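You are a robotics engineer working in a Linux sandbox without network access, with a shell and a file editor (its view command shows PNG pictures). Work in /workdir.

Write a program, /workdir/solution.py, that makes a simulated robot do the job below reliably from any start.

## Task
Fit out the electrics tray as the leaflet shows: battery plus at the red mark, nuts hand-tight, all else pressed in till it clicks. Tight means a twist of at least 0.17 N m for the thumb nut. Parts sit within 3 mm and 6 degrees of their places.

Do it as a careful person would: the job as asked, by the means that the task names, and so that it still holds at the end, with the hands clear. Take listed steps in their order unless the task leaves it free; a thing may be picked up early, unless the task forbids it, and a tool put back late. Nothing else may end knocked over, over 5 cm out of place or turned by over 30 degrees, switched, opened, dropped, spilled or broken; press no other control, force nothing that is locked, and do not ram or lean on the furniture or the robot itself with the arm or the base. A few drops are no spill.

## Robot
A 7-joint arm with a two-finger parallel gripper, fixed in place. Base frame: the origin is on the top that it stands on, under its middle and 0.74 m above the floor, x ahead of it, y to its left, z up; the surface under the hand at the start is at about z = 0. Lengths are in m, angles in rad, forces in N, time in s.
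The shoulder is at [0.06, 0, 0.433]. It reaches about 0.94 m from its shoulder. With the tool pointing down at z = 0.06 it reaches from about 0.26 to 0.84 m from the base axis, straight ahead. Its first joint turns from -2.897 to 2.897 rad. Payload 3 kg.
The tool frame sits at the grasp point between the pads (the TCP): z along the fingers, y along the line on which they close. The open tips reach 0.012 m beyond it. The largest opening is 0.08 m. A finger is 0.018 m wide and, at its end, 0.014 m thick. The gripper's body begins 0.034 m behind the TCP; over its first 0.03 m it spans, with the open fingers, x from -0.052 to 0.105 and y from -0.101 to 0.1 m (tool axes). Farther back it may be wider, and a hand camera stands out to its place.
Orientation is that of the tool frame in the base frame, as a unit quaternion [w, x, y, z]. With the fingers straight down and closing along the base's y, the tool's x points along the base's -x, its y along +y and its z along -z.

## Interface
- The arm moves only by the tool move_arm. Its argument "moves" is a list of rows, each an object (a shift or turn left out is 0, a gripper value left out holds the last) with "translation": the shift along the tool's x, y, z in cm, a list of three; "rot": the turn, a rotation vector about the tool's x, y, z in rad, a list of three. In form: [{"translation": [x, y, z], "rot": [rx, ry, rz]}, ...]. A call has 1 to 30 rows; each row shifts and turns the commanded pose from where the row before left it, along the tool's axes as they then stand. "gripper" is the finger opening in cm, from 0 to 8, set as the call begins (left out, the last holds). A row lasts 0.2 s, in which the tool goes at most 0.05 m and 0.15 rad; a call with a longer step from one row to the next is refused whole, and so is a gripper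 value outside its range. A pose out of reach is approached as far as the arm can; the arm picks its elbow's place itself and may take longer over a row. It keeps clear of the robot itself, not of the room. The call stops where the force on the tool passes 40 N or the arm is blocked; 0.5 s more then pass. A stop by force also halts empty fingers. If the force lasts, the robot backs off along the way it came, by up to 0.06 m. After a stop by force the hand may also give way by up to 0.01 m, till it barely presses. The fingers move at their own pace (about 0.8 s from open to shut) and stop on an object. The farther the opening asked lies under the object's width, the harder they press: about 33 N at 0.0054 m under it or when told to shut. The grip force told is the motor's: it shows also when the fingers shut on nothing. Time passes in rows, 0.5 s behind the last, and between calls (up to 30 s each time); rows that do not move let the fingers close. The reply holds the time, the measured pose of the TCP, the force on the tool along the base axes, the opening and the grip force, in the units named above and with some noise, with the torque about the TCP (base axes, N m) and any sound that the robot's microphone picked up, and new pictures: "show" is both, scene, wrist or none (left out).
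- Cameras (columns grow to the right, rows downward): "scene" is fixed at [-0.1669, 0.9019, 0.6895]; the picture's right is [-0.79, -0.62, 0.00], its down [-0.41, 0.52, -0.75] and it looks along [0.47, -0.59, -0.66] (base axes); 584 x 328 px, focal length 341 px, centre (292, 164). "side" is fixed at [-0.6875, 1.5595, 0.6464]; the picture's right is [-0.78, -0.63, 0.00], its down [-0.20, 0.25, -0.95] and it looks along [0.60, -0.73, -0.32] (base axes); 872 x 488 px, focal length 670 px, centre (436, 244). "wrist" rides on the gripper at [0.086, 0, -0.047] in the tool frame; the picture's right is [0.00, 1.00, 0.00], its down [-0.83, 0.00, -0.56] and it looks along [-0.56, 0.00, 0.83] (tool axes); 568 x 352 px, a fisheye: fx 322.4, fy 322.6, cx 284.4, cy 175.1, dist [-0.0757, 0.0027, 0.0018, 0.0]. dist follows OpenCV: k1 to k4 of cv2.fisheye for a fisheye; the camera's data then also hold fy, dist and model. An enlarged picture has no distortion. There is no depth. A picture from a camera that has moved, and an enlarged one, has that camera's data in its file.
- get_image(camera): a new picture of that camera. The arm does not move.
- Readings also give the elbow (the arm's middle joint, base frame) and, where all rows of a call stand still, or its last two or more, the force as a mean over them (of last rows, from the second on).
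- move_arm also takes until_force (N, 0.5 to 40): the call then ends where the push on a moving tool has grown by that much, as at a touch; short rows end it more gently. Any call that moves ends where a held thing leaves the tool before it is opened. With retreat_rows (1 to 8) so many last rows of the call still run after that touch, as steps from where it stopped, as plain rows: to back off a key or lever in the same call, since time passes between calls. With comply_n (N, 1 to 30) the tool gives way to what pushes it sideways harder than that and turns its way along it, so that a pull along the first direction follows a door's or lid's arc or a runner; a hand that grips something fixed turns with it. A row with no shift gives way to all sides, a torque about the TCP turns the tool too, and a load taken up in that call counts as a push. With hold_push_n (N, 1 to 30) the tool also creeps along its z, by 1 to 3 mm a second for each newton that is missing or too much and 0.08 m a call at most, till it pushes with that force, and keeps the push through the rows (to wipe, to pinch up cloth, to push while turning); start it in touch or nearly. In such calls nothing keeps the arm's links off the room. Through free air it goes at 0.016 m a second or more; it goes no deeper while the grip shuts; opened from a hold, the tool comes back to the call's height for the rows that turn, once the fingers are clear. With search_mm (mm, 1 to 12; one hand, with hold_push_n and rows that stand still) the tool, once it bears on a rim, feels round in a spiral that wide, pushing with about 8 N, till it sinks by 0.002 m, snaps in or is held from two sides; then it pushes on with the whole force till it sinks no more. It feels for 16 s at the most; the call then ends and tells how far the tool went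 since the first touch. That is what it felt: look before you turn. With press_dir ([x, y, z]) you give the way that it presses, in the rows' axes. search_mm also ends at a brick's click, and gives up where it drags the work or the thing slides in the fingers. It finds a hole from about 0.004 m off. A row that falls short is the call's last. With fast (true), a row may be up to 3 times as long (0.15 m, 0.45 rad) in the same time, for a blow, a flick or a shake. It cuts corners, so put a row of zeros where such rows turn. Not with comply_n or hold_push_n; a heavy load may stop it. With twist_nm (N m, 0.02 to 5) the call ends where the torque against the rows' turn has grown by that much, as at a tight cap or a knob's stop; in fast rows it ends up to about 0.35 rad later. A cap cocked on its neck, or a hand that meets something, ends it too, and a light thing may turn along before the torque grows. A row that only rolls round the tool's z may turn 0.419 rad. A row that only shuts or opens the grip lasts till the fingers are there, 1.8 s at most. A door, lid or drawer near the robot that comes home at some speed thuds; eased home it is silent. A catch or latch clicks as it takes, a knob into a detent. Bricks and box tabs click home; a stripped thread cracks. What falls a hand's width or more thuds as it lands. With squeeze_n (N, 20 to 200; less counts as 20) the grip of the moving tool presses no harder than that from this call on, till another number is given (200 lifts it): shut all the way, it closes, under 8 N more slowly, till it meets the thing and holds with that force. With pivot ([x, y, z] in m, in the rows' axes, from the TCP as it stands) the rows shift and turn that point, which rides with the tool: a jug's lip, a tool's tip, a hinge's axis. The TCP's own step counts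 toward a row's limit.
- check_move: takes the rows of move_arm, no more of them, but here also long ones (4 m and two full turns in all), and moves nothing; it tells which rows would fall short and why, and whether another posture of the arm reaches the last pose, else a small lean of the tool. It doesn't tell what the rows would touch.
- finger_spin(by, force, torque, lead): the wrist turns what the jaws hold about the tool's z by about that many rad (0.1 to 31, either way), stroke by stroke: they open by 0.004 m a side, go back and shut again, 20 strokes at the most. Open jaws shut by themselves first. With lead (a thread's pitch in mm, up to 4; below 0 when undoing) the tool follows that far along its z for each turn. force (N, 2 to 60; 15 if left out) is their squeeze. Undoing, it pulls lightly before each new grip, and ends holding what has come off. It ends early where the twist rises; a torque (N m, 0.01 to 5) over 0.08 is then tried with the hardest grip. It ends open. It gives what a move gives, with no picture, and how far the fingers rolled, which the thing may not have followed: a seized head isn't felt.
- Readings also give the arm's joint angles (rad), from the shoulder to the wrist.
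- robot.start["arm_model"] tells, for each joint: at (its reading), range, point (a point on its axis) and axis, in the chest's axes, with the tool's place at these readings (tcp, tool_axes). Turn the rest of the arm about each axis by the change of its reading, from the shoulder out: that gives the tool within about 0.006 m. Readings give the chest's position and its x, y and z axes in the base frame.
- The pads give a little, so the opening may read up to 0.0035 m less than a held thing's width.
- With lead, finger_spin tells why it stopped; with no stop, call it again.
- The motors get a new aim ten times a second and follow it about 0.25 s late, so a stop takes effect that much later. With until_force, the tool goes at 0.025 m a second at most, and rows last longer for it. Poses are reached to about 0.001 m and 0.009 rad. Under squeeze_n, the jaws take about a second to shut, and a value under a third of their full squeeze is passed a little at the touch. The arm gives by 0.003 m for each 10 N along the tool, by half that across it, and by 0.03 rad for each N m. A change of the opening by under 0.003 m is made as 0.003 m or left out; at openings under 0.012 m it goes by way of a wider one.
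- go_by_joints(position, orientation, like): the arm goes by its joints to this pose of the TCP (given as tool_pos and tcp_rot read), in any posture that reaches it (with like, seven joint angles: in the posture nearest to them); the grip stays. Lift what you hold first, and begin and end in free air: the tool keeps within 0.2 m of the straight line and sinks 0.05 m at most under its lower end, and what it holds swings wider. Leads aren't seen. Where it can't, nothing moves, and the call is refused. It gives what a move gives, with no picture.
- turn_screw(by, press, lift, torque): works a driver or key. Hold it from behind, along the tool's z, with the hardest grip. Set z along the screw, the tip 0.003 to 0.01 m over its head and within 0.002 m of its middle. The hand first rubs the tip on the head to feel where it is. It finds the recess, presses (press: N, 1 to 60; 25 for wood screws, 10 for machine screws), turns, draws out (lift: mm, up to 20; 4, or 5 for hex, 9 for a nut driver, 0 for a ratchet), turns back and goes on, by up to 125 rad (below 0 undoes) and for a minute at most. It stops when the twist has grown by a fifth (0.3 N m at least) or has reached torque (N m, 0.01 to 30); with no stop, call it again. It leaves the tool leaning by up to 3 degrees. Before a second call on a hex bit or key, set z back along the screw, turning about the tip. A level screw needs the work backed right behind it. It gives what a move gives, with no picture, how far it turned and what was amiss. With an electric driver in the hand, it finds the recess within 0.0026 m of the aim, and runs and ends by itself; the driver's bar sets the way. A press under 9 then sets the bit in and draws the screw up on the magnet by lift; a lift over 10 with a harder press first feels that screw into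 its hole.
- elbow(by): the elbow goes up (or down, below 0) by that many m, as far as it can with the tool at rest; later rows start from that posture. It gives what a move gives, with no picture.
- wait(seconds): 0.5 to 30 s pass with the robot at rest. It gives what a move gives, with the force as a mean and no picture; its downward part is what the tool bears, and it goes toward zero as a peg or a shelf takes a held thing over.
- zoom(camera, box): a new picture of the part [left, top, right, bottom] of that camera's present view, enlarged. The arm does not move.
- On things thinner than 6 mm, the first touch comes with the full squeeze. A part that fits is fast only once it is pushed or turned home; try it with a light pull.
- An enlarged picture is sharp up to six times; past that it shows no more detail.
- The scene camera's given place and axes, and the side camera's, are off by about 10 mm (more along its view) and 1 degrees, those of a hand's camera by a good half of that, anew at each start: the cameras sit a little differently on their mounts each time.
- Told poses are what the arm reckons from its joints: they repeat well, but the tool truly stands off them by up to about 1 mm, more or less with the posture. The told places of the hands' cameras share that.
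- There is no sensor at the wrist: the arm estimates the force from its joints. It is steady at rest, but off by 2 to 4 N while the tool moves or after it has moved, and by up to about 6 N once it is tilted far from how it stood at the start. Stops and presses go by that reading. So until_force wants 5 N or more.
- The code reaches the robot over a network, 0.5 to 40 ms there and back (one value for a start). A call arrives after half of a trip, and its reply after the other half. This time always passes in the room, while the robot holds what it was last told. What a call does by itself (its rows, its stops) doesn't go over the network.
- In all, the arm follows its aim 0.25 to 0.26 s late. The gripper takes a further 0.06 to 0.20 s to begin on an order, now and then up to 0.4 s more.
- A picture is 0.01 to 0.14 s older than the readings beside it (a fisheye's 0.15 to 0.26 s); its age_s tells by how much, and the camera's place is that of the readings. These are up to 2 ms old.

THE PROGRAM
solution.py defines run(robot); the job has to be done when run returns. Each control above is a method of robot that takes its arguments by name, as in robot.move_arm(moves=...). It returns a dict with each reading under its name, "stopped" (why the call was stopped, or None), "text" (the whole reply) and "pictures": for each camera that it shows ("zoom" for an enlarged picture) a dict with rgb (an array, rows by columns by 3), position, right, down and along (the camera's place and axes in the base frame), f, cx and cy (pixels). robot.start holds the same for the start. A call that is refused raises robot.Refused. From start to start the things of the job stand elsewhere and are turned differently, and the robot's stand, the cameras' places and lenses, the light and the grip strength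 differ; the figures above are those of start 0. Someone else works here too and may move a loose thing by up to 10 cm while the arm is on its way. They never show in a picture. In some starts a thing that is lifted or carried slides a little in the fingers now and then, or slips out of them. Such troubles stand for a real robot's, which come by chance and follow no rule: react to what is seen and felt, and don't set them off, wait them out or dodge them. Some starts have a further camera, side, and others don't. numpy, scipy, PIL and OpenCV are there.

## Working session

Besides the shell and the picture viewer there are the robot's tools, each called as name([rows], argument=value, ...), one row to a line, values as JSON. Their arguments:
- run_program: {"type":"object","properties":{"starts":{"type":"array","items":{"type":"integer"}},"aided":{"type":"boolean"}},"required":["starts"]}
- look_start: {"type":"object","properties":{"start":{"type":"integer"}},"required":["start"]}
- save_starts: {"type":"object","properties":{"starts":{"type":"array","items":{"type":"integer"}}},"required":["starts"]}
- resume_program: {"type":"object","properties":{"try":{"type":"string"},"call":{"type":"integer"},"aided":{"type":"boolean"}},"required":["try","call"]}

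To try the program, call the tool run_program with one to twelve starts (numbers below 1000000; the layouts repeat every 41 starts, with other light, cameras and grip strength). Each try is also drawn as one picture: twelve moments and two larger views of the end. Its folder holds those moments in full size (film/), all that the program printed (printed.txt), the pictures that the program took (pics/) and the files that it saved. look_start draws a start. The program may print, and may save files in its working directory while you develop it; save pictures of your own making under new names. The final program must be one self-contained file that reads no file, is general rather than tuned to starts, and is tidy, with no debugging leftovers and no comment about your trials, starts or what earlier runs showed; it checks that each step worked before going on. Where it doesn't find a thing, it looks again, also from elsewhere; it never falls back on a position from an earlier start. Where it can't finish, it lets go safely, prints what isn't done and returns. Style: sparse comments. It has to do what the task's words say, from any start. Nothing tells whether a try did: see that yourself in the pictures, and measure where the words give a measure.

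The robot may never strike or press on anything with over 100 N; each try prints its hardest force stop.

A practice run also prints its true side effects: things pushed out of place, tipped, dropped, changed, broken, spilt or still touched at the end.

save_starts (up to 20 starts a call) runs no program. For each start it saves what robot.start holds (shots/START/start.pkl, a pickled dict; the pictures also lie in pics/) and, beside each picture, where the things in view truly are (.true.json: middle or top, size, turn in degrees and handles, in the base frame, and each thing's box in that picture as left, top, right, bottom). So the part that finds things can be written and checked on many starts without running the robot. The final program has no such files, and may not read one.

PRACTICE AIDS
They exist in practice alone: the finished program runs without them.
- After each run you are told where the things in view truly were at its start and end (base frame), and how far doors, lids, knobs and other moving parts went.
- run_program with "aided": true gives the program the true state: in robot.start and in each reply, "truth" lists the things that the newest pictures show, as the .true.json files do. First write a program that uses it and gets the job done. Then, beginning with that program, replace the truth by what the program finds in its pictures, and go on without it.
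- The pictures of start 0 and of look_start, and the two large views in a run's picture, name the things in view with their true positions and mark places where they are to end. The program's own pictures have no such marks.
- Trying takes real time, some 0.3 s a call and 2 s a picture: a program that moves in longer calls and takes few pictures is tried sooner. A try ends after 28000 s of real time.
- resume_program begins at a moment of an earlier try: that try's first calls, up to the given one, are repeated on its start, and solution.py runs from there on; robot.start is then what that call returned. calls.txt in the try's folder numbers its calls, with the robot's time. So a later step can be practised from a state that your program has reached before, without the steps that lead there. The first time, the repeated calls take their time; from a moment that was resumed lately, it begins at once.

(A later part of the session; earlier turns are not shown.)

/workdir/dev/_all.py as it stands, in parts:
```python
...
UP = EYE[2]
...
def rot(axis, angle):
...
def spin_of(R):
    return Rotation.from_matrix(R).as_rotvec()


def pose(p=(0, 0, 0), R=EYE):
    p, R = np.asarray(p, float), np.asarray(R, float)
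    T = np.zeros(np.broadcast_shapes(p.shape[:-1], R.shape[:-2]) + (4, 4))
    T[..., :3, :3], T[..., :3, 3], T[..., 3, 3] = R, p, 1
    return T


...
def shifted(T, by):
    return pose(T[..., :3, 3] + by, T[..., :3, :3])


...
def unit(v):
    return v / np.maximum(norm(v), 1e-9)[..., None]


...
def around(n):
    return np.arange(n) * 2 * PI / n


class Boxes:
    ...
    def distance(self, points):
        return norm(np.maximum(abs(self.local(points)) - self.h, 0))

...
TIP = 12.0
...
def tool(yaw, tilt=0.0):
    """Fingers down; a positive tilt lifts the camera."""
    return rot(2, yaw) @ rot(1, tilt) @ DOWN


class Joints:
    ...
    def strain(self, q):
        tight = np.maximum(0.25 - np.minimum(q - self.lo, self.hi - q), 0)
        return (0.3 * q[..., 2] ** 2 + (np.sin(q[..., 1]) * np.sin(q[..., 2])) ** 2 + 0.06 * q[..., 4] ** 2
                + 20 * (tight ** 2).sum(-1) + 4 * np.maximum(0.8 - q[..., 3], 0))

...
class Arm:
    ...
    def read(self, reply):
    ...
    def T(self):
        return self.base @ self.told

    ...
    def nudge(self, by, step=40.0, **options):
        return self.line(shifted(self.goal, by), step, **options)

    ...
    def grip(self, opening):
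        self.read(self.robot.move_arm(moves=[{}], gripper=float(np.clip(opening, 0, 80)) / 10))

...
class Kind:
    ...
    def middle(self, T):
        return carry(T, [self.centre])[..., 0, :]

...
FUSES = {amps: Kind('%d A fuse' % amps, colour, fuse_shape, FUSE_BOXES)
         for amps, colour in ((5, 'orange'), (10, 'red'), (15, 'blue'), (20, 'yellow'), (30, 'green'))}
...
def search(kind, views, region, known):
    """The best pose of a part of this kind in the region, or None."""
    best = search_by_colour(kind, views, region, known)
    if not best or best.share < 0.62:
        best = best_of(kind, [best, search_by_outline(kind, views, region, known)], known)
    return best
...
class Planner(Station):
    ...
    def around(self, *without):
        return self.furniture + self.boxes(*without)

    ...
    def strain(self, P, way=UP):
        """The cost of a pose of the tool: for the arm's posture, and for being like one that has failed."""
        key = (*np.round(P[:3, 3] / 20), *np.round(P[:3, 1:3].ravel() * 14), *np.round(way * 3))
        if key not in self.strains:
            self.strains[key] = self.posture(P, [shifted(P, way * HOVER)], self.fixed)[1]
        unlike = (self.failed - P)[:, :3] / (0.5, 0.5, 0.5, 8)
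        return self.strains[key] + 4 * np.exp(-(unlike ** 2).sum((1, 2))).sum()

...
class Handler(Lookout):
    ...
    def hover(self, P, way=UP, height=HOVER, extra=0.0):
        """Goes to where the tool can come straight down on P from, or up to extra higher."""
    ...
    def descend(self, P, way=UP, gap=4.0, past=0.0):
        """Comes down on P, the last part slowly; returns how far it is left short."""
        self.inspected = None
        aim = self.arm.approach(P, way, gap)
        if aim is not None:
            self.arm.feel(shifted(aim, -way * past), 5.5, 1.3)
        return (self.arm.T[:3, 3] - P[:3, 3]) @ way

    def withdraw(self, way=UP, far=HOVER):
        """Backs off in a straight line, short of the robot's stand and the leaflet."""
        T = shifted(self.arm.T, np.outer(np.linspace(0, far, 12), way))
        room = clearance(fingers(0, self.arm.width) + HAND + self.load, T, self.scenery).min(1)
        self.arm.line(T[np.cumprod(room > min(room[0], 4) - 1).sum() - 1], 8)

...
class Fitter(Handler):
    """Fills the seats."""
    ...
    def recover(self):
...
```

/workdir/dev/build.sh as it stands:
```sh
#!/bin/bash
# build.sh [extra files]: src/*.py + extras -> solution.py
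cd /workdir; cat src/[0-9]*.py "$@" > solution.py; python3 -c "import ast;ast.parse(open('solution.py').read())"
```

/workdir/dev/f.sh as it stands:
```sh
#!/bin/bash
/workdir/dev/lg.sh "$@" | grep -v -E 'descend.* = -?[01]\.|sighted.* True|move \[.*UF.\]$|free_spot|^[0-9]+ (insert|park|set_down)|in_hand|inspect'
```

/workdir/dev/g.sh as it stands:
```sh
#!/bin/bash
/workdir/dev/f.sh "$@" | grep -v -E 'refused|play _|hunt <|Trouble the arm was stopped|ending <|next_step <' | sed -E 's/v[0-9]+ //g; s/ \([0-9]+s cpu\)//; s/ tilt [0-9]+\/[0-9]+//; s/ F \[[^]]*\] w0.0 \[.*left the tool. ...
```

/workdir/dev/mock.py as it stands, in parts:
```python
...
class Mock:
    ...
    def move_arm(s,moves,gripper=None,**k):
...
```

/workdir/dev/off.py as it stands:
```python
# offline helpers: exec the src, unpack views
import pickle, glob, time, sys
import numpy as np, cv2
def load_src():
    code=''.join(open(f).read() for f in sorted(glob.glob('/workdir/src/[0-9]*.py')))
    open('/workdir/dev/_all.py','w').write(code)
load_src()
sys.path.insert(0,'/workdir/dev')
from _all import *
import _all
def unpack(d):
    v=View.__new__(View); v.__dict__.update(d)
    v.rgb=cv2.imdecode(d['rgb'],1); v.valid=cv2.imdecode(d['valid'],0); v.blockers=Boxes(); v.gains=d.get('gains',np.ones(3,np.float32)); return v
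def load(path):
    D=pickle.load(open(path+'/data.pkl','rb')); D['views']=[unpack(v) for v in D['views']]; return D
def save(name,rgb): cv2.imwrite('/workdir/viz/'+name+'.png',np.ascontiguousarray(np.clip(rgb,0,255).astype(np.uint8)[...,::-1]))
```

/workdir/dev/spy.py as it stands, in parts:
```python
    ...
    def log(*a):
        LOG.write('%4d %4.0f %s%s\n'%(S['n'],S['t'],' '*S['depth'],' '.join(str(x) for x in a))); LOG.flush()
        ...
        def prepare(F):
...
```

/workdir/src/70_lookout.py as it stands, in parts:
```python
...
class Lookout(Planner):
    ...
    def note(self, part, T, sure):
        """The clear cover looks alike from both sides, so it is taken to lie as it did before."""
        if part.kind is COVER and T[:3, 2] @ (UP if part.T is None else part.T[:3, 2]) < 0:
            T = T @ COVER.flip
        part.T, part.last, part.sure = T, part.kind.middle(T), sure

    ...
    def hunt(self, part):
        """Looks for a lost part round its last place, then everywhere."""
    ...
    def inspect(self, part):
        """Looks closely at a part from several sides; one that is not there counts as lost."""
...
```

```bash
cd /workdir; cat dev/picks.py
```

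```text
import re,sys,glob,numpy as np,collections
rows=[]
for f in sum([sorted(glob.glob('/workdir/runs/%s*/log.txt'%a)) for a in sys.argv[1:]],[]):
    L=open(f).read().split('\n'); cur=None
    for l in L:
        m=re.match(r'\s*(\d+)\s+\d+ pick Plan\(([\d.]+) (.*?) P=\[(.*?)\]/y(-?\d+),t(-?\d+) (\S+) w(\d+) ?(SKEW)?',l)
        if m: cur=dict(run=f.split('/')[-2],n=int(m[1]),cost=float(m[2]),name=m[3],P=np.array(m[4].split(),float),yaw=int(m[5]),tilt=int(m[6]),goal=m[7],w=int(m[8]),skew=bool(m[9]),z=None); continue
        if not cur: continue
        m=re.search(r'sighted .* Find\(\[(.*?)\] z\[(.*?)\]',l)
        if m: cur['mid']=np.array(m[1].split(),float); cur['z']=np.array(m[2].split(','),float)
        m=re.search(r'descend .* = (-?[\d.]+)',l)
        if m: cur['short']=float(m[1])
        if '40 N' in l: cur['f']='40N'
        if re.search(r'\d = (True|False)|!pick',l):
            cur['res']='ok' if 'True' in l else 'replan' if 'False' in l else l.split('Trouble')[-1].strip()[:18]; rows.append(cur); cur=None
st=collections.defaultdict(collections.Counter)
for r in rows:
    a=np.radians(r['yaw']+90); line=np.array([np.cos(a),np.sin(a),0])
    end=r['z'] is not None and abs(r['z']@line)>0.7
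    r['cls']=('fuse' if 'A fuse' in r['name'] else r['name'],'end' if end else '','skew' if r['skew'] else '','up' if r['z'] is not None and r['z'][2]>0.8 else 'lying')
    st[r['cls']][r['res'] if 'slip' not in r['res'] and r['res'].startswith(('ok','repl','the fingers')) else 'slip']+=1
for k in sorted(st): print(k,dict(st[k]))
for r in rows:
    if r['res'].startswith('the fingers') or r.get('f'): print(r['run'][-7:],r['n'],r['cls'],r['cost'],r['P'],r['tilt'],r['w'],r.get('mid'),r['z'],r.get('short'),r.get('f',''),r['res'][12:])
```

```bash
cd /workdir; cat > dev/drops.py <<'E'
import re,sys,glob,numpy as np
for f in sum([sorted(glob.glob('/workdir/runs/%s*/log.txt'%a)) for a in sys.argv[1:]],[]):
    L=open(f).read().split('\n'); out=[]; picks=0; seq=''
    for i,l in enumerate(L):
        m=re.match(r'\s*(\d+)\s+(\d+) pick Plan\(([\d.]+) (.*?) P=\[(.*?)\]/y(-?\d+),t(-?\d+) (\S+) w(\d+)',l)
        if m: cur=m
        m=re.match(r'\s*(\d+)\s+(\d+) = True',l)
        if m and 'descend' in ''.join(L[i-6:i]) and not any('insert' in x or 'park' in x for x in L[i-1:i]):
            pass
        m=re.match(r'\s*(\d+)\s+(\d+) +descend',l)
        if m: td=int(m[2])
        if 'left the tool' in l and ' . ' in l:
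            m=re.match(r'\s*(\d+)\s+(\d+) +\. (\w+) \[(.*?)\]',l); p=np.array(m[4].split(),float)
            nx=next((re.search(r'seek .* Find\(\[(.*?)\]',x) for x in L[i:i+60] if re.search(r'seek .* Find\(\[(.*?)\]',x)),None)
            q=np.array(nx[1].split(),float) if nx else p*np.nan
            P=np.array(cur[5].split(),float)
            print(f.split('/')[-2][-8:],m[1],cur[4][:9],'w'+cur[9],m[3],'dt',int(m[2])-td,'from',P.round(),'at',p.round(),'->',q.round(),'%.0f'%np.hypot(*(q-p)[:2]))
    print(f.split('/')[-2], 'picks',sum(bool(re.match(r'\s*\d+\s+\d+ pick ',l)) for l in L),'slipped',sum('slipped from' in l and l.count('!')==1 and re.match(r'\s*\d+\s+\d+ !',l) is not None for l in L))
E
python3 dev/drops.py 040 044
```

```text
040_start41 picks 37 slipped 0
040_start45 picks 20 slipped 1
_start46 676 flasher w28 move dt 4 from [453. 121.  18.] at [453. 122.  53.] -> [482. 114.  14.] 30
_start46 721 flasher w28 go_b dt 6 from [446. 182.  33.] at [413. 189.  76.] -> [404. 140.  14.] 51
_start46 746 flasher w28 go_b dt 9 from [399. 137.  21.] at [424. 164.  46.] -> [417. 164.  14.] 7
040_start46 picks 37 slipped 1
_start47 194 20 A fuse w5 go_b dt 38 from [211. -10.  34.] at [-78. -45. 200.] -> [-78. -40.  34.] 5
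_start47 231 20 A fuse w5 move dt 9 from [-78. -40.  50.] at [-28. -48.  67.] -> [-36. -48.  38.] 9
_start47 818 relay w30 go_b dt 6 from [-264.  -38.   30.] at [-261.  -64.   72.] -> [-269.  -56.   21.] 12
_start47 960 regulator w42 go_b dt 7 from [300. 115.  38.] at [254. 104.  84.] -> [267. 109.  28.] 15
_start47 1055 ignition  w22 go_b dt 6 from [440. 120.  42.] at [204. 125. 103.] -> [255. 140.  35.] 53
040_start47 picks 41 slipped 1
_start50 137 30 A fuse w19 go_b dt 10 from [ -80. -148.   16.] at [-108.  -48.   70.] -> [-98. -47.  34.] 10
_start50 662 5 A fuse w19 go_b dt 9 from [-98. -48.  52.] at [-123.  -28.  138.] -> [-127.  -13.   28.] 16
040_start50 picks 40 slipped 0
_start52 354 10 A fuse w19 go_b dt 6 from [-96. -48.  52.] at [-61. -27.  95.] -> [-72.   3.  27.] 32
_start52 450 10 A fuse w19 go_b dt 11 from [-96. -48.  52.] at [-79.  -4. 133.] -> [-69.  -9.  28.] 11
_start52 577 15 A fuse w19 go_b dt 11 from [-177. -207.   16.] at [183.  -9. 116.] -> [156. -11.  11.] 28
_start52 698 10 A fuse w19 go_b dt 6 from [286. 138.  26.] at [286. 138.  60.] -> [292. 148.  12.] 12
040_start52 picks 54 slipped 0
_start53 119 30 A fuse w19 move dt 14 from [ -73. -225.   15.] at [-107.  -48.   53.] -> [-97. -47.  33.] 11
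_start53 517 10 A fuse w19 go_b dt 7 from [399. 159.  16.] at [294. 188. 194.] -> [266.  94.  18.] 98
_start53 557 10 A fuse w25 go_b dt 8 from [144. 211.  15.] at [-42. 158. 192.] -> [ 66. 169.  10.] 109
_start53 688 5 A fuse w19 go_b dt 10 from [335. 101.  22.] at [113. 129. 169.] -> [114. 126.  11.] 4
_start53 1144 ignition  w22 go_b dt 7 from [440. 180.  42.] at [138. 101.  98.] -> [ 93. 119.  28.] 48
040_start53 picks 54 slipped 1
040_start63 picks 24 slipped 0
040_start73 picks 31 slipped 0
_start77 271 regulator w42 go_b dt 6 from [300. 115.  38.] at [333. 137.  93.] -> [314. 123.  28.] 24
_start77 304 regulator w42 go_b dt 6 from [311. 122.  46.] at [366. 154. 112.] -> [344. 133.  30.] 30
_start77 351 10 A fuse w19 go_b dt 5 from [444. 178.  15.] at [446. 180.  68.] -> [469. 176.   2.] 23
_start77 1049 bar w14 go_b dt 5 from [-334.   49.   29.] at [-301.   75.  119.] -> [-303.   87.   16.] 12
040_start77 picks 47 slipped 0
start104 102 30 A fuse w19 move dt 4 from [ -57. -207.   16.] at [ -59. -207.   50.] -> [ -29. -291.    2.] 89
start104 250 30 A fuse w19 move dt 6 from [ -8. -48.  52.] at [-10. -48.  73.] -> [ 25. -47.  28.] 34
start104 344 20 A fuse w19 go_b dt 8 from [375. 115.  14.] at [388. 142.  94.] -> [404.  65.   2.] 79
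start104 369 20 A fuse w19 go_b dt 7 from [412.  61.  15.] at [304. 152. 128.] -> [232. 260.  11.] 129
start104 571 15 A fuse w19 go_b dt 10 from [288.  47.  25.] at [  8. -10. 127.] -> [-19. -24.  28.] 30
044_start104 picks 28 slipped 2
044_start118 picks 35 slipped 0
_start43 71 5 A fuse w19 go_b dt 13 from [336. 188.  16.] at [-107.  -46.  151.] -> [ -66. -128.    2.] 92
_start43 592 5 A fuse w5 go_b dt 25 from [-39. -48.  52.] at [338.  51.  94.] -> [347.  58.  18.] 11
_start43 698 5 A fuse w5 go_b dt 11 from [-56. -47.  52.] at [287. 112. 106.] -> [243. 139.  11.] 52
_start43 1675 20 A fuse w5 go_b dt 5 from [206. -10.  36.] at [186. -13.  70.] -> [196. -14.  15.] 10
_start43 1747 20 A fuse w5 go_b dt 16 from [185. -10.  36.] at [327.  57. 106.] -> [278. 119.  18.] 79
044_start43 picks 68 slipped 4
_start49 97 10 A fuse w5 go_b dt 25 from [242. -10.  36.] at [230. 104. 138.] -> [235. 101.  11.] 6
_start49 510 10 A fuse w19 go_b dt 8 from [234.  97.  25.] at [ 82. 117. 148.] -> [ 88. 120.  11.] 7
_start49 763 5 A fuse w19 go_b dt 11 from [-245.  -82.   25.] at [278.  80. 117.] -> [239.  76.  10.] 39
_start49 1093 30 A fuse w19 go_b dt 10 from [338.  24.  25.] at [-117.   66.  184.] -> [-90.  51.  27.] 31
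044_start49 picks 47 slipped 0
_start57 93 20 A fuse w5 move dt 4 from [212. -10.  37.] at [254.  48.  46.] -> [254.  46.  16.] 2
_start57 155 5 A fuse w5 go_b dt 15 from [273. -10.  36.] at [284.  88.  98.] -> [274.  85.  18.] 11
_start57 200 5 A fuse w5 move dt 5 from [267.  84.  36.] at [259.  52.  52.] -> [258.  43.  19.] 8
_start57 439 10 A fuse w5 go_b dt 8 from [335. -10.  36.] at [349.  54.  79.] -> [353.  45.  11.] 10
_start57 633 10 A fuse w19 go_b dt 9 from [444. 176.  15.] at [349.  29.  71.] -> [350.  50.  12.] 21
_start57 716 10 A fuse w5 go_b dt 34 from [331. -10.  36.] at [-63. -37. 107.] -> [-75. -26.  28.] 17
_start57 767 20 A fuse w5 go_b dt 10 from [197.  35.  24.] at [190.  52.  42.] -> [100. -20.  34.] 116
_start57 983 10 A fuse w5 move dt 54 from [-48. -44.  52.] at [-49. -47.  74.] -> [-48. -44.  38.] 3
_start57 1410 5 A fuse w19 go_b dt 6 from [-241. -238.   16.] at [-240. -210.   61.] -> [-228. -232.    2.] 25
_start57 1444 5 A fuse w19 go_b dt 6 from [-232. -224.   15.] at [-223. -217.   75.] -> [-252. -242.    2.] 38
044_start57 picks 100 slipped 5
_start67 103 30 A fuse w5 go_b dt 10 from [303.  -0.  35.] at [ -8. -58.  74.] -> [  0. -40.  38.] 20
044_start67 picks 49 slipped 0
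_start79 191 30 A fuse w5 go_b dt 106 from [-76. -48.  52.] at [-165.  194.  487.] -> [-229.  206.    2.] 65
_start79 495 15 A fuse w19 go_b dt 12 from [388.  36.  14.] at [-234.  -85.   42.] -> [-235.  -84.   12.] 1
044_start79 picks 19 slipped 0
_start80 292 5 A fuse w19 move dt 13 from [-181. -139.   16.] at [-89. -48.  67.] -> [-77. -44.  34.] 13
_start80 401 5 A fuse w5 go_b dt 7 from [-77. -48.  52.] at [115.  86. 272.] -> [57. 80. 28.] 58
_start80 453 5 A fuse w19 go_b dt 8 from [445. 182.  16.] at [248. 200. 244.] -> [253. 176.   2.] 25
_start80 475 20 A fuse w19 move dt 4 from [238.  92.  23.] at [238.  93.  59.] -> [236.  95.  11.] 3
_start80 519 20 A fuse w19 go_b dt 13 from [440. 128.  16.] at [-47. -45. 151.] -> [-39. -25.  27.] 21
_start80 580 5 A fuse w5 go_b dt 8 from [-44. -48.  53.] at [282.  56. 110.] -> [288.  60.  12.] 7
_start80 715 10 A fuse w5 go_b dt 6 from [-36. -48.  52.] at [-16. -27. 146.] -> [206. 161.  10.] 290
044_start80 picks 44 slipped 4
_start81 343 20 A fuse w5 go_b dt 8 from [-80. -47.  52.] at [-88. -44. 131.] -> [-57. -21.  28.] 39
_start81 424 20 A fuse w19 move dt 13 from [-184.  -21.   24.] at [-107.  -47.   66.] -> [-99. -48.  36.] 9
_start81 756 fuse cove w34 move dt 12 from [-245. -240.   18.] at [-79. -57. 109.] -> [ -96. -157.   11.] 101
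_start81 900 flasher w28 go_b dt 6 from [321.  54.  42.] at [ 86.  53. 134.] -> [161.   8.  23.] 87
044_start81 picks 47 slipped 1
044_start86 picks 48 slipped 0
```

```bash
cd /workdir; cat > dev/x_drag.py <<'E'

def HOOK(S,log):
    def work(F):
        F.prepare(); arm=F.arm
        c=[p for p in F.parts if p.kind in FUSES.values() and p.T is not None and abs(p.T[2,0])>0.95]
        def room(p): return F.around(p).distance(p.kind.middle(p.T)+UP*5).min()
        c=[p for p in c if room(p)>28 and F.strain(pose(p.kind.middle(p.T)+UP*15,tool(np.arctan2(*(p.kind.middle(p.T)-arm.base[:3,3])[1::-1]))))<1]
        c.sort(key=lambda p:-room(p))
        on=[[p for p in c if (p.T[2,3]>8)==b][:1] for b in (True,False)]
        trials=[(0,0,3,15,0),(0,0,8,-15,0),(0,0,20,15,0),(0,0,-6,-15,0),(0,0,8,0,.6),(.25,0,8,15,0),(.25,0,8,-15,0),(.15,1,6,15,0),(0,2,6,-15,0)]
        for p in on[0]+on[1]:
          for tilt,mode,force,far,turn in trials:
            try:
                if not p.sure or p is not F.inspected: F.inspect(p)
                if p.T is None: F.hunt(p); F.inspect(p)
                if abs(p.T[2,0])<0.9: log('NOT LYING'); break
                T0=p.T; body=p.kind.middle(T0); top=body[2]+2.4
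                d=unit(T0[:3,1]*(1,1,0)); 
                best=None
                for s in (1,-1):
                    R=tool(np.arctan2(s*d[1],s*d[0]),tilt)
                    st=F.strain(pose(body+UP*15,R))
                    if best is None or st<best[0]: best=(st,R)
                R=best[1]; low=min([R@np.array([x,0,TIP]) for x in(-9,9)],key=lambda v:v[2]) if tilt else R@np.array([0,0,TIP])
                h=unit((R@np.array([0,0,TIP])-low)*(1,1,0)) if tilt else unit(R[:,0]*(1,1,0))
                at=body*(1,1,0)+UP*top
                if mode==1: at=at-h*(9.5+3)-UP*0.4
                if mode==2: at=at+h*12
                P=pose(at-low,R)
                arm.grip(0); F.hover(P); short=F.descend(P,gap=4,past=3)
                a=arm.T
                goal=pose(arm.goal[:3,3]+h*far,rot(2,turn)@arm.goal[:3,:3])
                if force>0:
                    rows=[{}]*3+arm.rows(goal,2.5,0.06)
                    r=F.robot.move_arm(moves=rows,hold_push_n=force,press_dir=(-arm.T[2,:3]).tolist()); arm.read(r); arm.aim=arm.told
                else:
                    arm.nudge(-UP*0.5); rows=arm.rows(shifted(goal,-UP*0.5),2.5,0.06); r=F.robot.move_arm(moves=rows); arm.read(r); arm.aim=arm.told
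                b=arm.T; F.withdraw()
                F.note(p,shifted(T0,(b-a)[:3,3]*(.6,.6,0)),False); F.inspect(p)
                if p.T is None: log('RESULT lost'); continue
                print_=log
                log('RESULT z%.0f'%T0[2,3],(tilt,mode,force,far,turn),'short %.1f'%short,'F',np.array(r['ft_force']),'tool',(b-a)[:3,3]@h,'fuse %.1f side %.1f'%((p.kind.middle(p.T)-body)@h,(p.kind.middle(p.T)-body)@np.cross(UP,h)),'turn',np.degrees(spin_of(p.T[:3,:3]@T0[:3,:3].T)))
            except Trouble as e: log('RESULT trouble',e); F.recover()
        raise KeyboardInterrupt
    Fitter.work=work
E
dev/build.sh dev/x_drag.py dev/spy.py
```

```text
(no output)
```

run_program(starts=[3,12], aided=true)

```text
start 3: the program ran to its end; ended at 293 s after 196 calls; force stops 0; side effects: none; picture: runs/045_start3/film.png
truly, at the start (base frame, m): scooter battery middle [0.395, 0.645, 0.056], turned -90.0 degrees; hold-down bar middle [0.325, 0.645, 0.022], turned -90.0 degrees; five amp fuse middle [0.308, 0.155, 0.012], turned -11.0 degrees; ten amp fuse middle [0.307, 0.126, 0.012], turned -97.0 degrees; fifteen amp fuse middle [0.388, 0.024, 0.012], turned -83.0 degrees; ten amp fuse middle [0.426, 0.125, 0.012], turned 14.0 degrees; twenty amp fuse middle [0.275, 0.169, 0.018], turned -90.0 degrees; thirty amp fuse middle [0.332, 0.159, 0.012], turned 176.0 degrees; thumb nut middle [0.23, 0.694, 0.017], turned 175.0 degrees; thumb nut middle [0.261, 0.571, 0.017], turned -142.0 degrees; terminal cap middle [0.142, 0.66, 0.008], turned 25.0 degrees; terminal cap middle [0.253, 0.616, 0.017], turned 60.0 degrees; square relay middle [0.417, 0.278, 0.021], turned -8.0 degrees; square relay middle [0.372, 0.157, 0.021], turned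 -6.0 degrees; ignition unit middle [0.482, 0.467, 0.012], turned -11.0 degrees; finned regulator middle [0.4, 0.08, 0.028], turned -90.0 degrees
truly, at the end (base frame, m): scooter battery middle [0.395, 0.645, 0.056], turned -90.0 degrees; hold-down bar middle [0.325, 0.645, 0.022], turned -90.0 degrees; five amp fuse middle [0.308, 0.155, 0.012], turned -11.0 degrees; ten amp fuse middle [0.307, 0.126, 0.012], turned -97.0 degrees; fifteen amp fuse middle [0.369, 0.022, 0.012], turned -93.0 degrees; ten amp fuse middle [0.426, 0.125, 0.012], turned 14.0 degrees; twenty amp fuse middle [0.275, 0.169, 0.018], turned -90.0 degrees; thirty amp fuse middle [0.332, 0.159, 0.012], turned 176.0 degrees; thumb nut middle [0.23, 0.694, 0.017], turned 175.0 degrees; thumb nut middle [0.261, 0.571, 0.017], turned -142.0 degrees; terminal cap middle [0.142, 0.66, 0.008], turned 25.0 degrees; terminal cap middle [0.253, 0.616, 0.017], turned 60.0 degrees; square relay middle [0.417, 0.278, 0.021], turned -8.0 degrees; square relay middle [0.372, 0.157, 0.021], turned -6.0 degrees; ignition unit middle [0.482, 0.467, 0.012], turned -11.0 degrees; finned regulator middle [0.4, 0.08, 0.028], turned -90.0 degrees
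robot 293 s, real 291 s, cpu 39 s, calls 196

start 12: the program ran to its end; ended at 296 s after 192 calls; force stops 0; side effects: none; picture: runs/045_start12/film.png
truly, at the start (base frame, m): scooter battery middle [0.665, 0.106, 0.056], turned -135.0 degrees; hold-down bar middle [0.615, 0.156, 0.022], turned -135.0 degrees; five amp fuse middle [0.239, -0.31, 0.012], turned -76.0 degrees; ten amp fuse middle [0.228, -0.2, 0.012], turned -138.0 degrees; fifteen amp fuse middle [0.234, -0.244, 0.012], turned 75.0 degrees; ten amp fuse middle [0.239, -0.397, 0.003], turned 11.0 degrees; twenty amp fuse middle [0.244, -0.176, 0.012], turned -140.0 degrees; thirty amp fuse middle [0.237, -0.122, 0.012], turned -142.0 degrees; thumb nut middle [0.619, 0.26, 0.017], turned 6.0 degrees; thumb nut middle [0.535, 0.21, 0.017], turned 10.0 degrees; terminal cap middle [0.653, 0.346, 0.008], turned -126.0 degrees; terminal cap middle [0.424, 0.217, 0.008], turned -126.0 degrees; square relay middle [0.301, -0.173, 0.028], turned -135.0 degrees; square relay middle [0.255, -0.219, 0.028], turned -135.0 degrees; ignition unit middle [0.478, -0.203, 0.012], turned 161.0 degrees; finned regulator middle [0.291, -0.271, 0.028], turned -43.0 degrees
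truly, at the end (base frame, m): scooter battery middle [0.665, 0.106, 0.056], turned -135.0 degrees; hold-down bar middle [0.615, 0.156, 0.022], turned -135.0 degrees; five amp fuse middle [0.239, -0.31, 0.012], turned -76.0 degrees; ten amp fuse middle [0.228, -0.2, 0.012], turned -138.0 degrees; fifteen amp fuse middle [0.234, -0.244, 0.012], turned 75.0 degrees; ten amp fuse middle [0.241, -0.422, 0.003], turned 43.0 degrees; twenty amp fuse middle [0.244, -0.176, 0.012], turned -140.0 degrees; thirty amp fuse middle [0.237, -0.122, 0.012], turned -142.0 degrees; thumb nut middle [0.619, 0.26, 0.017], turned 6.0 degrees; thumb nut middle [0.535, 0.21, 0.017], turned 10.0 degrees; terminal cap middle [0.653, 0.346, 0.008], turned -126.0 degrees; terminal cap middle [0.424, 0.217, 0.008], turned -126.0 degrees; square relay middle [0.301, -0.173, 0.028], turned -135.0 degrees; square relay middle [0.255, -0.219, 0.028], turned -135.0 degrees; ignition unit middle [0.478, -0.203, 0.012], turned 161.0 degrees; finned regulator middle [0.291, -0.271, 0.028], turned -43.0 degrees
robot 296 s, real 338 s, cpu 107 s, calls 192
```

```bash
cd /workdir; grep -h -E 'RESULT|NOT LY' runs/045_*/log.txt | cut -c1-170
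```

```text
  75  128 RESULT z2 (0, 0, 3, 15, 0) short 0.7 F [-0.3  1.4  2.5] tool 14.28311638282099 fuse 10.6 side 0.5 turn [-0.   0.   0.4]
  91  148 RESULT z2 (0, 0, 8, -15, 0) short 0.4 F [-2.4  0.9  9.9] tool -14.235340361773648 fuse -14.7 side 0.1 turn [ 0. -0. -0.]
 104  170 RESULT z2 (0, 0, 20, 15, 0) short 0.2 F [ 1.1 -5.  18.4] tool 9.650150180248128 fuse 11.6 side 0.2 turn [-0.  -0.  -0.1]
 118  191 RESULT z2 (0, 0, -6, -15, 0) short 0.6 F [0.9 1.2 3. ] tool -14.029570631887031 fuse -12.8 side 1.2 turn [ 0.   0.  -0.1]
 131  210 RESULT z2 (0, 0, 8, 0, 0.6) short 0.4 F [-0.6  0.9  9. ] tool 0.9581421893891697 fuse 1.4 side 0.2 turn [-0.  -0.  33.1]
 144  230 RESULT z2 (0.25, 0, 8, 15, 0) short 0.6 F [ 1.4 -0.8  9.3] tool 13.43464256973771 fuse 13.5 side 0.3 turn [ 0.   0.  -0.7]
 160  252 RESULT z2 (0.25, 0, 8, -15, 0) short 0.6 F [-2.1  1.1  8. ] tool -14.153317676621587 fuse -13.7 side 0.5 turn [ 0. -0. -0.]
 176  274 RESULT z2 (0.15, 1, 6, 15, 0) short 0.1 F [ 1.9 -1.2  5.1] tool 14.587566883502395 fuse 15.0 side -0.6 turn [-0.  -0.   0.1]
 192  296 RESULT z2 (0, 2, 6, -15, 0) short 0.9 F [-1.8  1.7  8.2] tool -14.216695235477744 fuse -14.0 side 0.4 turn [ 0.  0. -0.]
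  77  116 RESULT z11 (0, 0, 3, 15, 0) short 0.3 F [1.  3.3 1.1] tool 15.191499135680392 fuse 11.9 side -0.6 turn [2.7 4.2 2. ]
  91  136 RESULT z11 (0, 0, 8, -15, 0) short -0.8 F [-1.5  2.7  6.4] tool -14.268616432055008 fuse -14.0 side 0.0 turn [-0.9 -0.6 -0.5]
 105  157 RESULT z12 (0, 0, 20, 15, 0) short -0.8 F [ 5.9 -2.3 19.3] tool 10.614258079581457 fuse 12.2 side -1.2 turn [1.1 0.8 0.4]
 122  178 RESULT z11 (0, 0, -6, -15, 0) short -0.9 F [-1.   2.9  3.1] tool -15.07477032054084 fuse -15.1 side 0.1 turn [-1.5 -1.1 -0.5]
 136  201 RESULT z11 (0, 0, 8, 0, 0.6) short -0.2 F [-0.2  2.8  5.5] tool -0.033090851184603885 fuse 1.3 side 0.3 turn [-0.4 -3.6 33.1]
 152  225 RESULT z11 (0.25, 0, 8, 15, 0) short 0.5 F [1.  1.5 9.7] tool 13.30036156796154 fuse 13.4 side -0.1 turn [0.  0.  0.2]
 167  248 RESULT z11 (0.25, 0, 8, -15, 0) short 1.1 F [-1.3  0.1  7.8] tool -15.492830541584873 fuse -15.5 side 0.4 turn [-0.   0.   0.4]
 182  272 RESULT z11 (0.15, 1, 6, 15, 0) short 1.1 F [2.2 0.5 6.1] tool 13.3864495646619 fuse 14.2 side -0.4 turn [ 0.   0.  -0.2]
 196  293 RESULT z11 (0, 2, 6, -15, 0) short 0.9 F [0.5 0.6 5. ] tool -14.998098906054008 fuse -13.0 side -0.3 turn [-0.  -0.  -0.8]
```

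```bash
cd /workdir; python3 -c "import mujoco" 2>&1; python3 -c "import pybullet" 2>&1; which gcc g++ cc; python3 -c "import numba" 2>&1; cat dev/det.py | head -30; cat dev/mock.py | head -50; cat dev/dims.py | head -20
```

```text
Traceback (most recent call last):
  File "<string>", line 1, in <module>
    import pybullet
ModuleNotFoundError: No module named 'pybullet'
Traceback (most recent call last):
  File "<string>", line 1, in <module>
    import numba
ModuleNotFoundError: No module named 'numba'
from dims import *
ORDER=[('battery',BATTERY),('cover',COVER),('ignition',IGNITION),('flasher',FLASHER),('regulator',REGULATOR),('relay',RELAY),('relay',RELAY),('bar',BAR),('nut',NUT),('nut',NUT),('cap',RED_CAP),('cap',BLACK_CAP)]+[('fuse%d'%a,FUSES[a]) for a in (30,15,10,10,20,5)]
def detect(st,verbose=True):
    views,tr=data(st); known=Boxes(); out=[]; msg=[]; t00=time.time()
    L=Boxes(*pickle.load(open('leaf.pkl','rb'))[st]); known=L+STAND.at(inv(board_of(st)))
    for name,kind in ORDER:
        t0=time.time(); f=search(kind,views[4:],TABLE,known); dt=time.time()-t0
        if f is None: msg.append('%s NONE'%name); out.append((name,None,0,0)); continue
        known+=kind.boxes.at(f.T); out.append((name,f.T,f.share,f.resting))
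        c=carry(f.T,[(kind.corners.min(0)+kind.corners.max(0))/2])[0]; tilt=np.degrees(angle_between(f.T[:3,2],UP))
        ts=[t for t in tr if t['name']==name]; m='%s %.2f %.1fs'%(name,f.share,dt); bad=f.share<0.6
        if ts:
            t=min(ts,key=lambda t:norm(t['c']-c)); e=c-t['c']; et=tilt-t['tilt']
            if norm(e)>2.2 or abs(et)>7: bad=True
            m+=' e%s tilt %d/%d'%(e.round(1),tilt,t['tilt'])
        if bad or verbose: msg.append(m)
    print(st,'%.0fs'%(time.time()-t00),*msg,sep='\n   ' if verbose else ' | ',flush=True)
    pickle.dump(out,open('det_%d.pkl'%st,'wb'))
def kind_of(i): return ORDER[i][1]
if __name__=='__main__':
    for st in sys.argv[2:]: detect(int(st),sys.argv[1]=='v')
# kinematic mock of the robot for planner tests
from off import *
POSES=dict(A=(285,280,-90),B=(235,380,-90),C=(470,68,-135),D=(285,380,-90),E=(285,180,-90),F=(400,-4,-135),G=(380,-235,180),H=(380,-285,180),I=(435,103,-135))
LAY=dict(A=[0,8,11,14,18,28,39,20],B=[1,4,9,34],C=[2,7,10,13,15,22],I=[26],D=[3,5,23,24,31,33,37],E=[6,16,21,25,29,38,40],F=[12,19,30],G=[17,32],H=[36,27,35])
def board_of(s):
    k=[k for k in LAY if s%41 in LAY[k]][0]; x,y,a=POSES[k]; return pose((x,y,0),rot(2,np.radians(a)))
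class Mock:
    class Refused(Exception): pass
    def __init__(s,start=0):
        s.start=pickle.load(open('/workdir/shots/%d/start.pkl'%start,'rb'))
        s.J=Joints(s.start); s.q=np.array(s.start['joint angles']); s.w=0.08; s.log=[]
    def reply(s):
        T=s.J.forward(s.q); x,y,z,w=Rotation.from_matrix(T[:3,:3]).as_quat()
        return {'tcp_rot':[w,x,y,z],'tool_pos':T[:3,3]/1000,'joint angles':s.q,'wrist_torque':[0,0,0],'grip_width':s.w,'ft_force':[0,0,0],'text':'','stopped':None}
    def go_by_joints(s,position,orientation,like):
        s.log.append(('j',round(float(abs(s.q-like).max()),1))); s.q=np.array(like); return s.reply()
    def wait(s,seconds): return s.reply()
    def move_arm(s,moves,gripper=None,**k):
        if gripper is not None: s.w=gripper/100
        T=s.J.forward(s.q)
        for m in moves:
            T=T@pose(np.array(m.get('translation',[0,0,0]))*10,spin(m.get('rot',[0,0,0])))
            q=s.J.follow(s.q,T)
            if q is None or s.J.slack(q)<0: s.log.append(('short',)); r=s.reply(); r['text']='fell short'; return r
            s.q=q
        s.log.append(('l',)); return s.reply()
def station(start):
    S=Station(Mock(start)); S.set_board(board_of(start)); return S
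from mock import *
np.set_printoptions(precision=2,suppress=True,linewidth=170)
def draw(img,view,shape,T,colour=(0,255,0),off=(0,0),k=1):
    M=inv(view.T)@T; shown,rim=shape.seen_from(inv(M)[:3,3]); idx=np.nonzero(shown)[0]
    idx=idx[shape.kind[idx]!=4]; pa=Patch.__new__(Patch); pa.view=view; p,n,_=pa.outline(shape,M,idx,rim[idx])
    for u in (view.pixel(p)-off+0.5)*k-0.5:
        if abs(u).max()<1e4: cv2.circle(img,(int(round(u[0]*16)),int(round(u[1]*16))),12,colour,-1,cv2.LINE_AA,4)
def crop(view,centre,radius,size,shapes=()):
    m=carry(inv(view.T),[centre])[0]; h=radius*view.f/m[2]; lo=view.pixel(m)-h; k=size/2/h
    img=cv2.warpAffine(view.rgb,np.c_[np.eye(2)*k,(0.5-lo)*k-0.5],(size,size),flags=cv2.INTER_CUBIC)
    for shape,T in shapes: draw(img,view,shape,T,off=lo,k=k)
    return img
def fit_dims(build,x,items,spread=1.5,reaches=(2,1.5,1,0.7),refit=None):
    """items: list of [patches,T]"""
    x=np.array(x,float); n=len(x)
    for reach in reaches:
        shape=build(x); D=[]
        for j in range(n):
            y=x.copy(); y[j]+=1e-4; s2=build(y)
            if len(s2.p)!=len(shape.p): y[j]-=2e-4; s2=build(y); D.append((s2.p-shape.p)/-1e-4)which: no gcc in (/usr/local/sbin:/usr/local/bin:/usr/sbin:/usr/bin:/sbin:/bin)
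which: no g++ in (/usr/local/sbin:/usr/local/bin:/usr/sbin:/usr/bin:/sbin:/bin)
which: no cc in (/usr/local/sbin:/usr/local/bin:/usr/sbin:/usr/bin:/sbin:/bin)
```

```bash
cd /workdir; dev/g.sh 044_start80 | grep -n -E 'pry|helper' | head; dev/g.sh 044_start80 0 420 | head -90
```

```text
3:56 helper_for <15 A fuse [321.5 52.8 11.8]> = <30 A fuse [304.1 -10.2 18.1]>
5:69 pry <15 A fuse [321.5 52.8 11.8]>
20:206 helper_for <15 A fuse [321.6 52.6 11.5]> = <5 A fuse [362.1 18 11.6]>
28:267 helper_for <15 A fuse [321.6 52.6 11.5]> = <5 A fuse [-182 -142.3 5.5]>
31:273 helper_for <15 A fuse [321.6 52.6 11.5]> = <5 A fuse [-186.6 -145.1 2]>
36:309 helper_for <15 A fuse [321.6 52.6 11.5]> = <5 A fuse [-77.2 -44.5 34.1]>
40:318 helper_for <15 A fuse [321.6 52.6 11.5]> = <5 A fuse [-77.1 -48.5 34.4]>
42:331 pry <15 A fuse [321.6 52.6 11.5]>
54:417 helper_for <15 A fuse [321.6 52.6 12]> = <5 A fuse [57.2 79.6 27.5]>
56:440 helper_for <15 A fuse [321.6 52.6 12]> = <5 A fuse [436.7 178.6 2.5]>
0 SEGMENT 3
56 ###### [15 A fuse -68]
56 helper_for <15 A fuse [321.5 52.8 11.8]> = <30 A fuse [304.1 -10.2 18.1]>
56 next (2.2 30 A fuse P=[304.1 -10.2 35.4]/y-89,t0 Lever310^0 w5 )
69 pry <15 A fuse [321.5 52.8 11.8]>
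77 locate ([321.7 52.8 11.2] z0.09,-1.0,-0.0 0.75 R) ERR[0.7 -0.2 -0.8]
85 descend = 6.29
93 locate ([321.6 52.6 11.5] z0.09,-1.0,-0.0 0.81 R) ERR[0.6 -0.4 -0.5]
106 drive = 6.54
117 drive = 5.55
126 drive = 5.36
137 drive = 4.68
148 drive = 3.68
159 drive = 5.65
160 = False
169 drive = 4.96
180 drive = 3.95
190 drive = 3.66
201 drive = 0.58
206 helper_for <15 A fuse [321.6 52.6 11.5]> = <5 A fuse [362.1 18 11.6]>
206 next (5.4 5 A fuse P=[353.4 18.1 24.2]/y0,t-20 Slot-98^5 w19 )
232 descend = 5.64
233 = False
245 descend = 6.80
246 = False
255 descend = 6.81
256 = False
267 helper_for <15 A fuse [321.6 52.6 11.5]> = <5 A fuse [-182 -142.3 5.5]>
267 next (1.7 5 A fuse P=[-174.2 -134.5 15.9]/y45,t15 Slot-98^2 w19 )
273 locate ([-186.6 -145.1 2] z0.7,0.72,0.0 0.88 R) ERR[-0.6 -0.1 -1]
273 helper_for <15 A fuse [321.6 52.6 11.5]> = <5 A fuse [-186.6 -145.1 2]>
273 next (5.8 5 A fuse P=[-180.6 -138.8 15.6]/y45,t30 Slot-78^5 w19 )
292 move [-89.3 -48.5 66.7] DROP
297 !park Trouble the 5 A fuse slipped from the fingers
309 seek 5 A fuse ([-77.2 -44.5 34.1] 0.88 free) 0s
309 helper_for <15 A fuse [321.6 52.6 11.5]> = <5 A fuse [-77.2 -44.5 34.1]>
309 next (2.1 5 A fuse P=[-76.1 -44.6 52.5]/y88,t3 Lever310^0 w5 )
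315 locate ([-77 -48.5 34.6] 0.66 R) ERR[1 -3.5 0.6]
318 locate ([-77.1 -48.5 34.4] 0.66 R) ERR[0.9 -3.5 0.4]
318 helper_for <15 A fuse [321.6 52.6 11.5]> = <5 A fuse [-77.1 -48.5 34.4]>
318 next (1.8 5 A fuse P=[-77.1 -48.5 51.7]/y-91,t0 Lever310^0 w5 )
331 pry <15 A fuse [321.6 52.6 11.5]>
338 locate ([321.4 52.7 11.2] z0.09,-1.0,-0.0 0.80 R) ERR[0.4 -0.3 -0.8]
346 descend = 5.02
355 locate ([321.6 52.7 11.5] z0.1,-1.0,0.0 0.82 R) ERR[0.6 -0.3 -0.5]
365 descend = 5.07
373 locate ([321.5 52.8 11.2] z0.09,-1.0,-0.0 0.75 R) ERR[0.5 -0.2 -0.8]
383 descend = 5.88
391 locate ([321.6 52.6 11.6] z0.09,-1.0,0.0 0.81 R) ERR[0.6 -0.4 -0.4]
399 descend = 5.47
401 go_b [114.8 85.6 272.5] DROP
411 seek 5 A fuse ([57.2 79.6 27.5] z-0.78,0.63,0.0 0.95 R) 0s
417 locate ([321.6 52.6 12] z0.09,-1.0,0.0 0.81 R) ERR[0.6 -0.4 -0]
417 helper_for <15 A fuse [321.6 52.6 12]> = <5 A fuse [57.2 79.6 27.5]>
417 next (8.8 5 A fuse P=[56.5 80.2 40.1]/y-39,t20 floor w19 )
```

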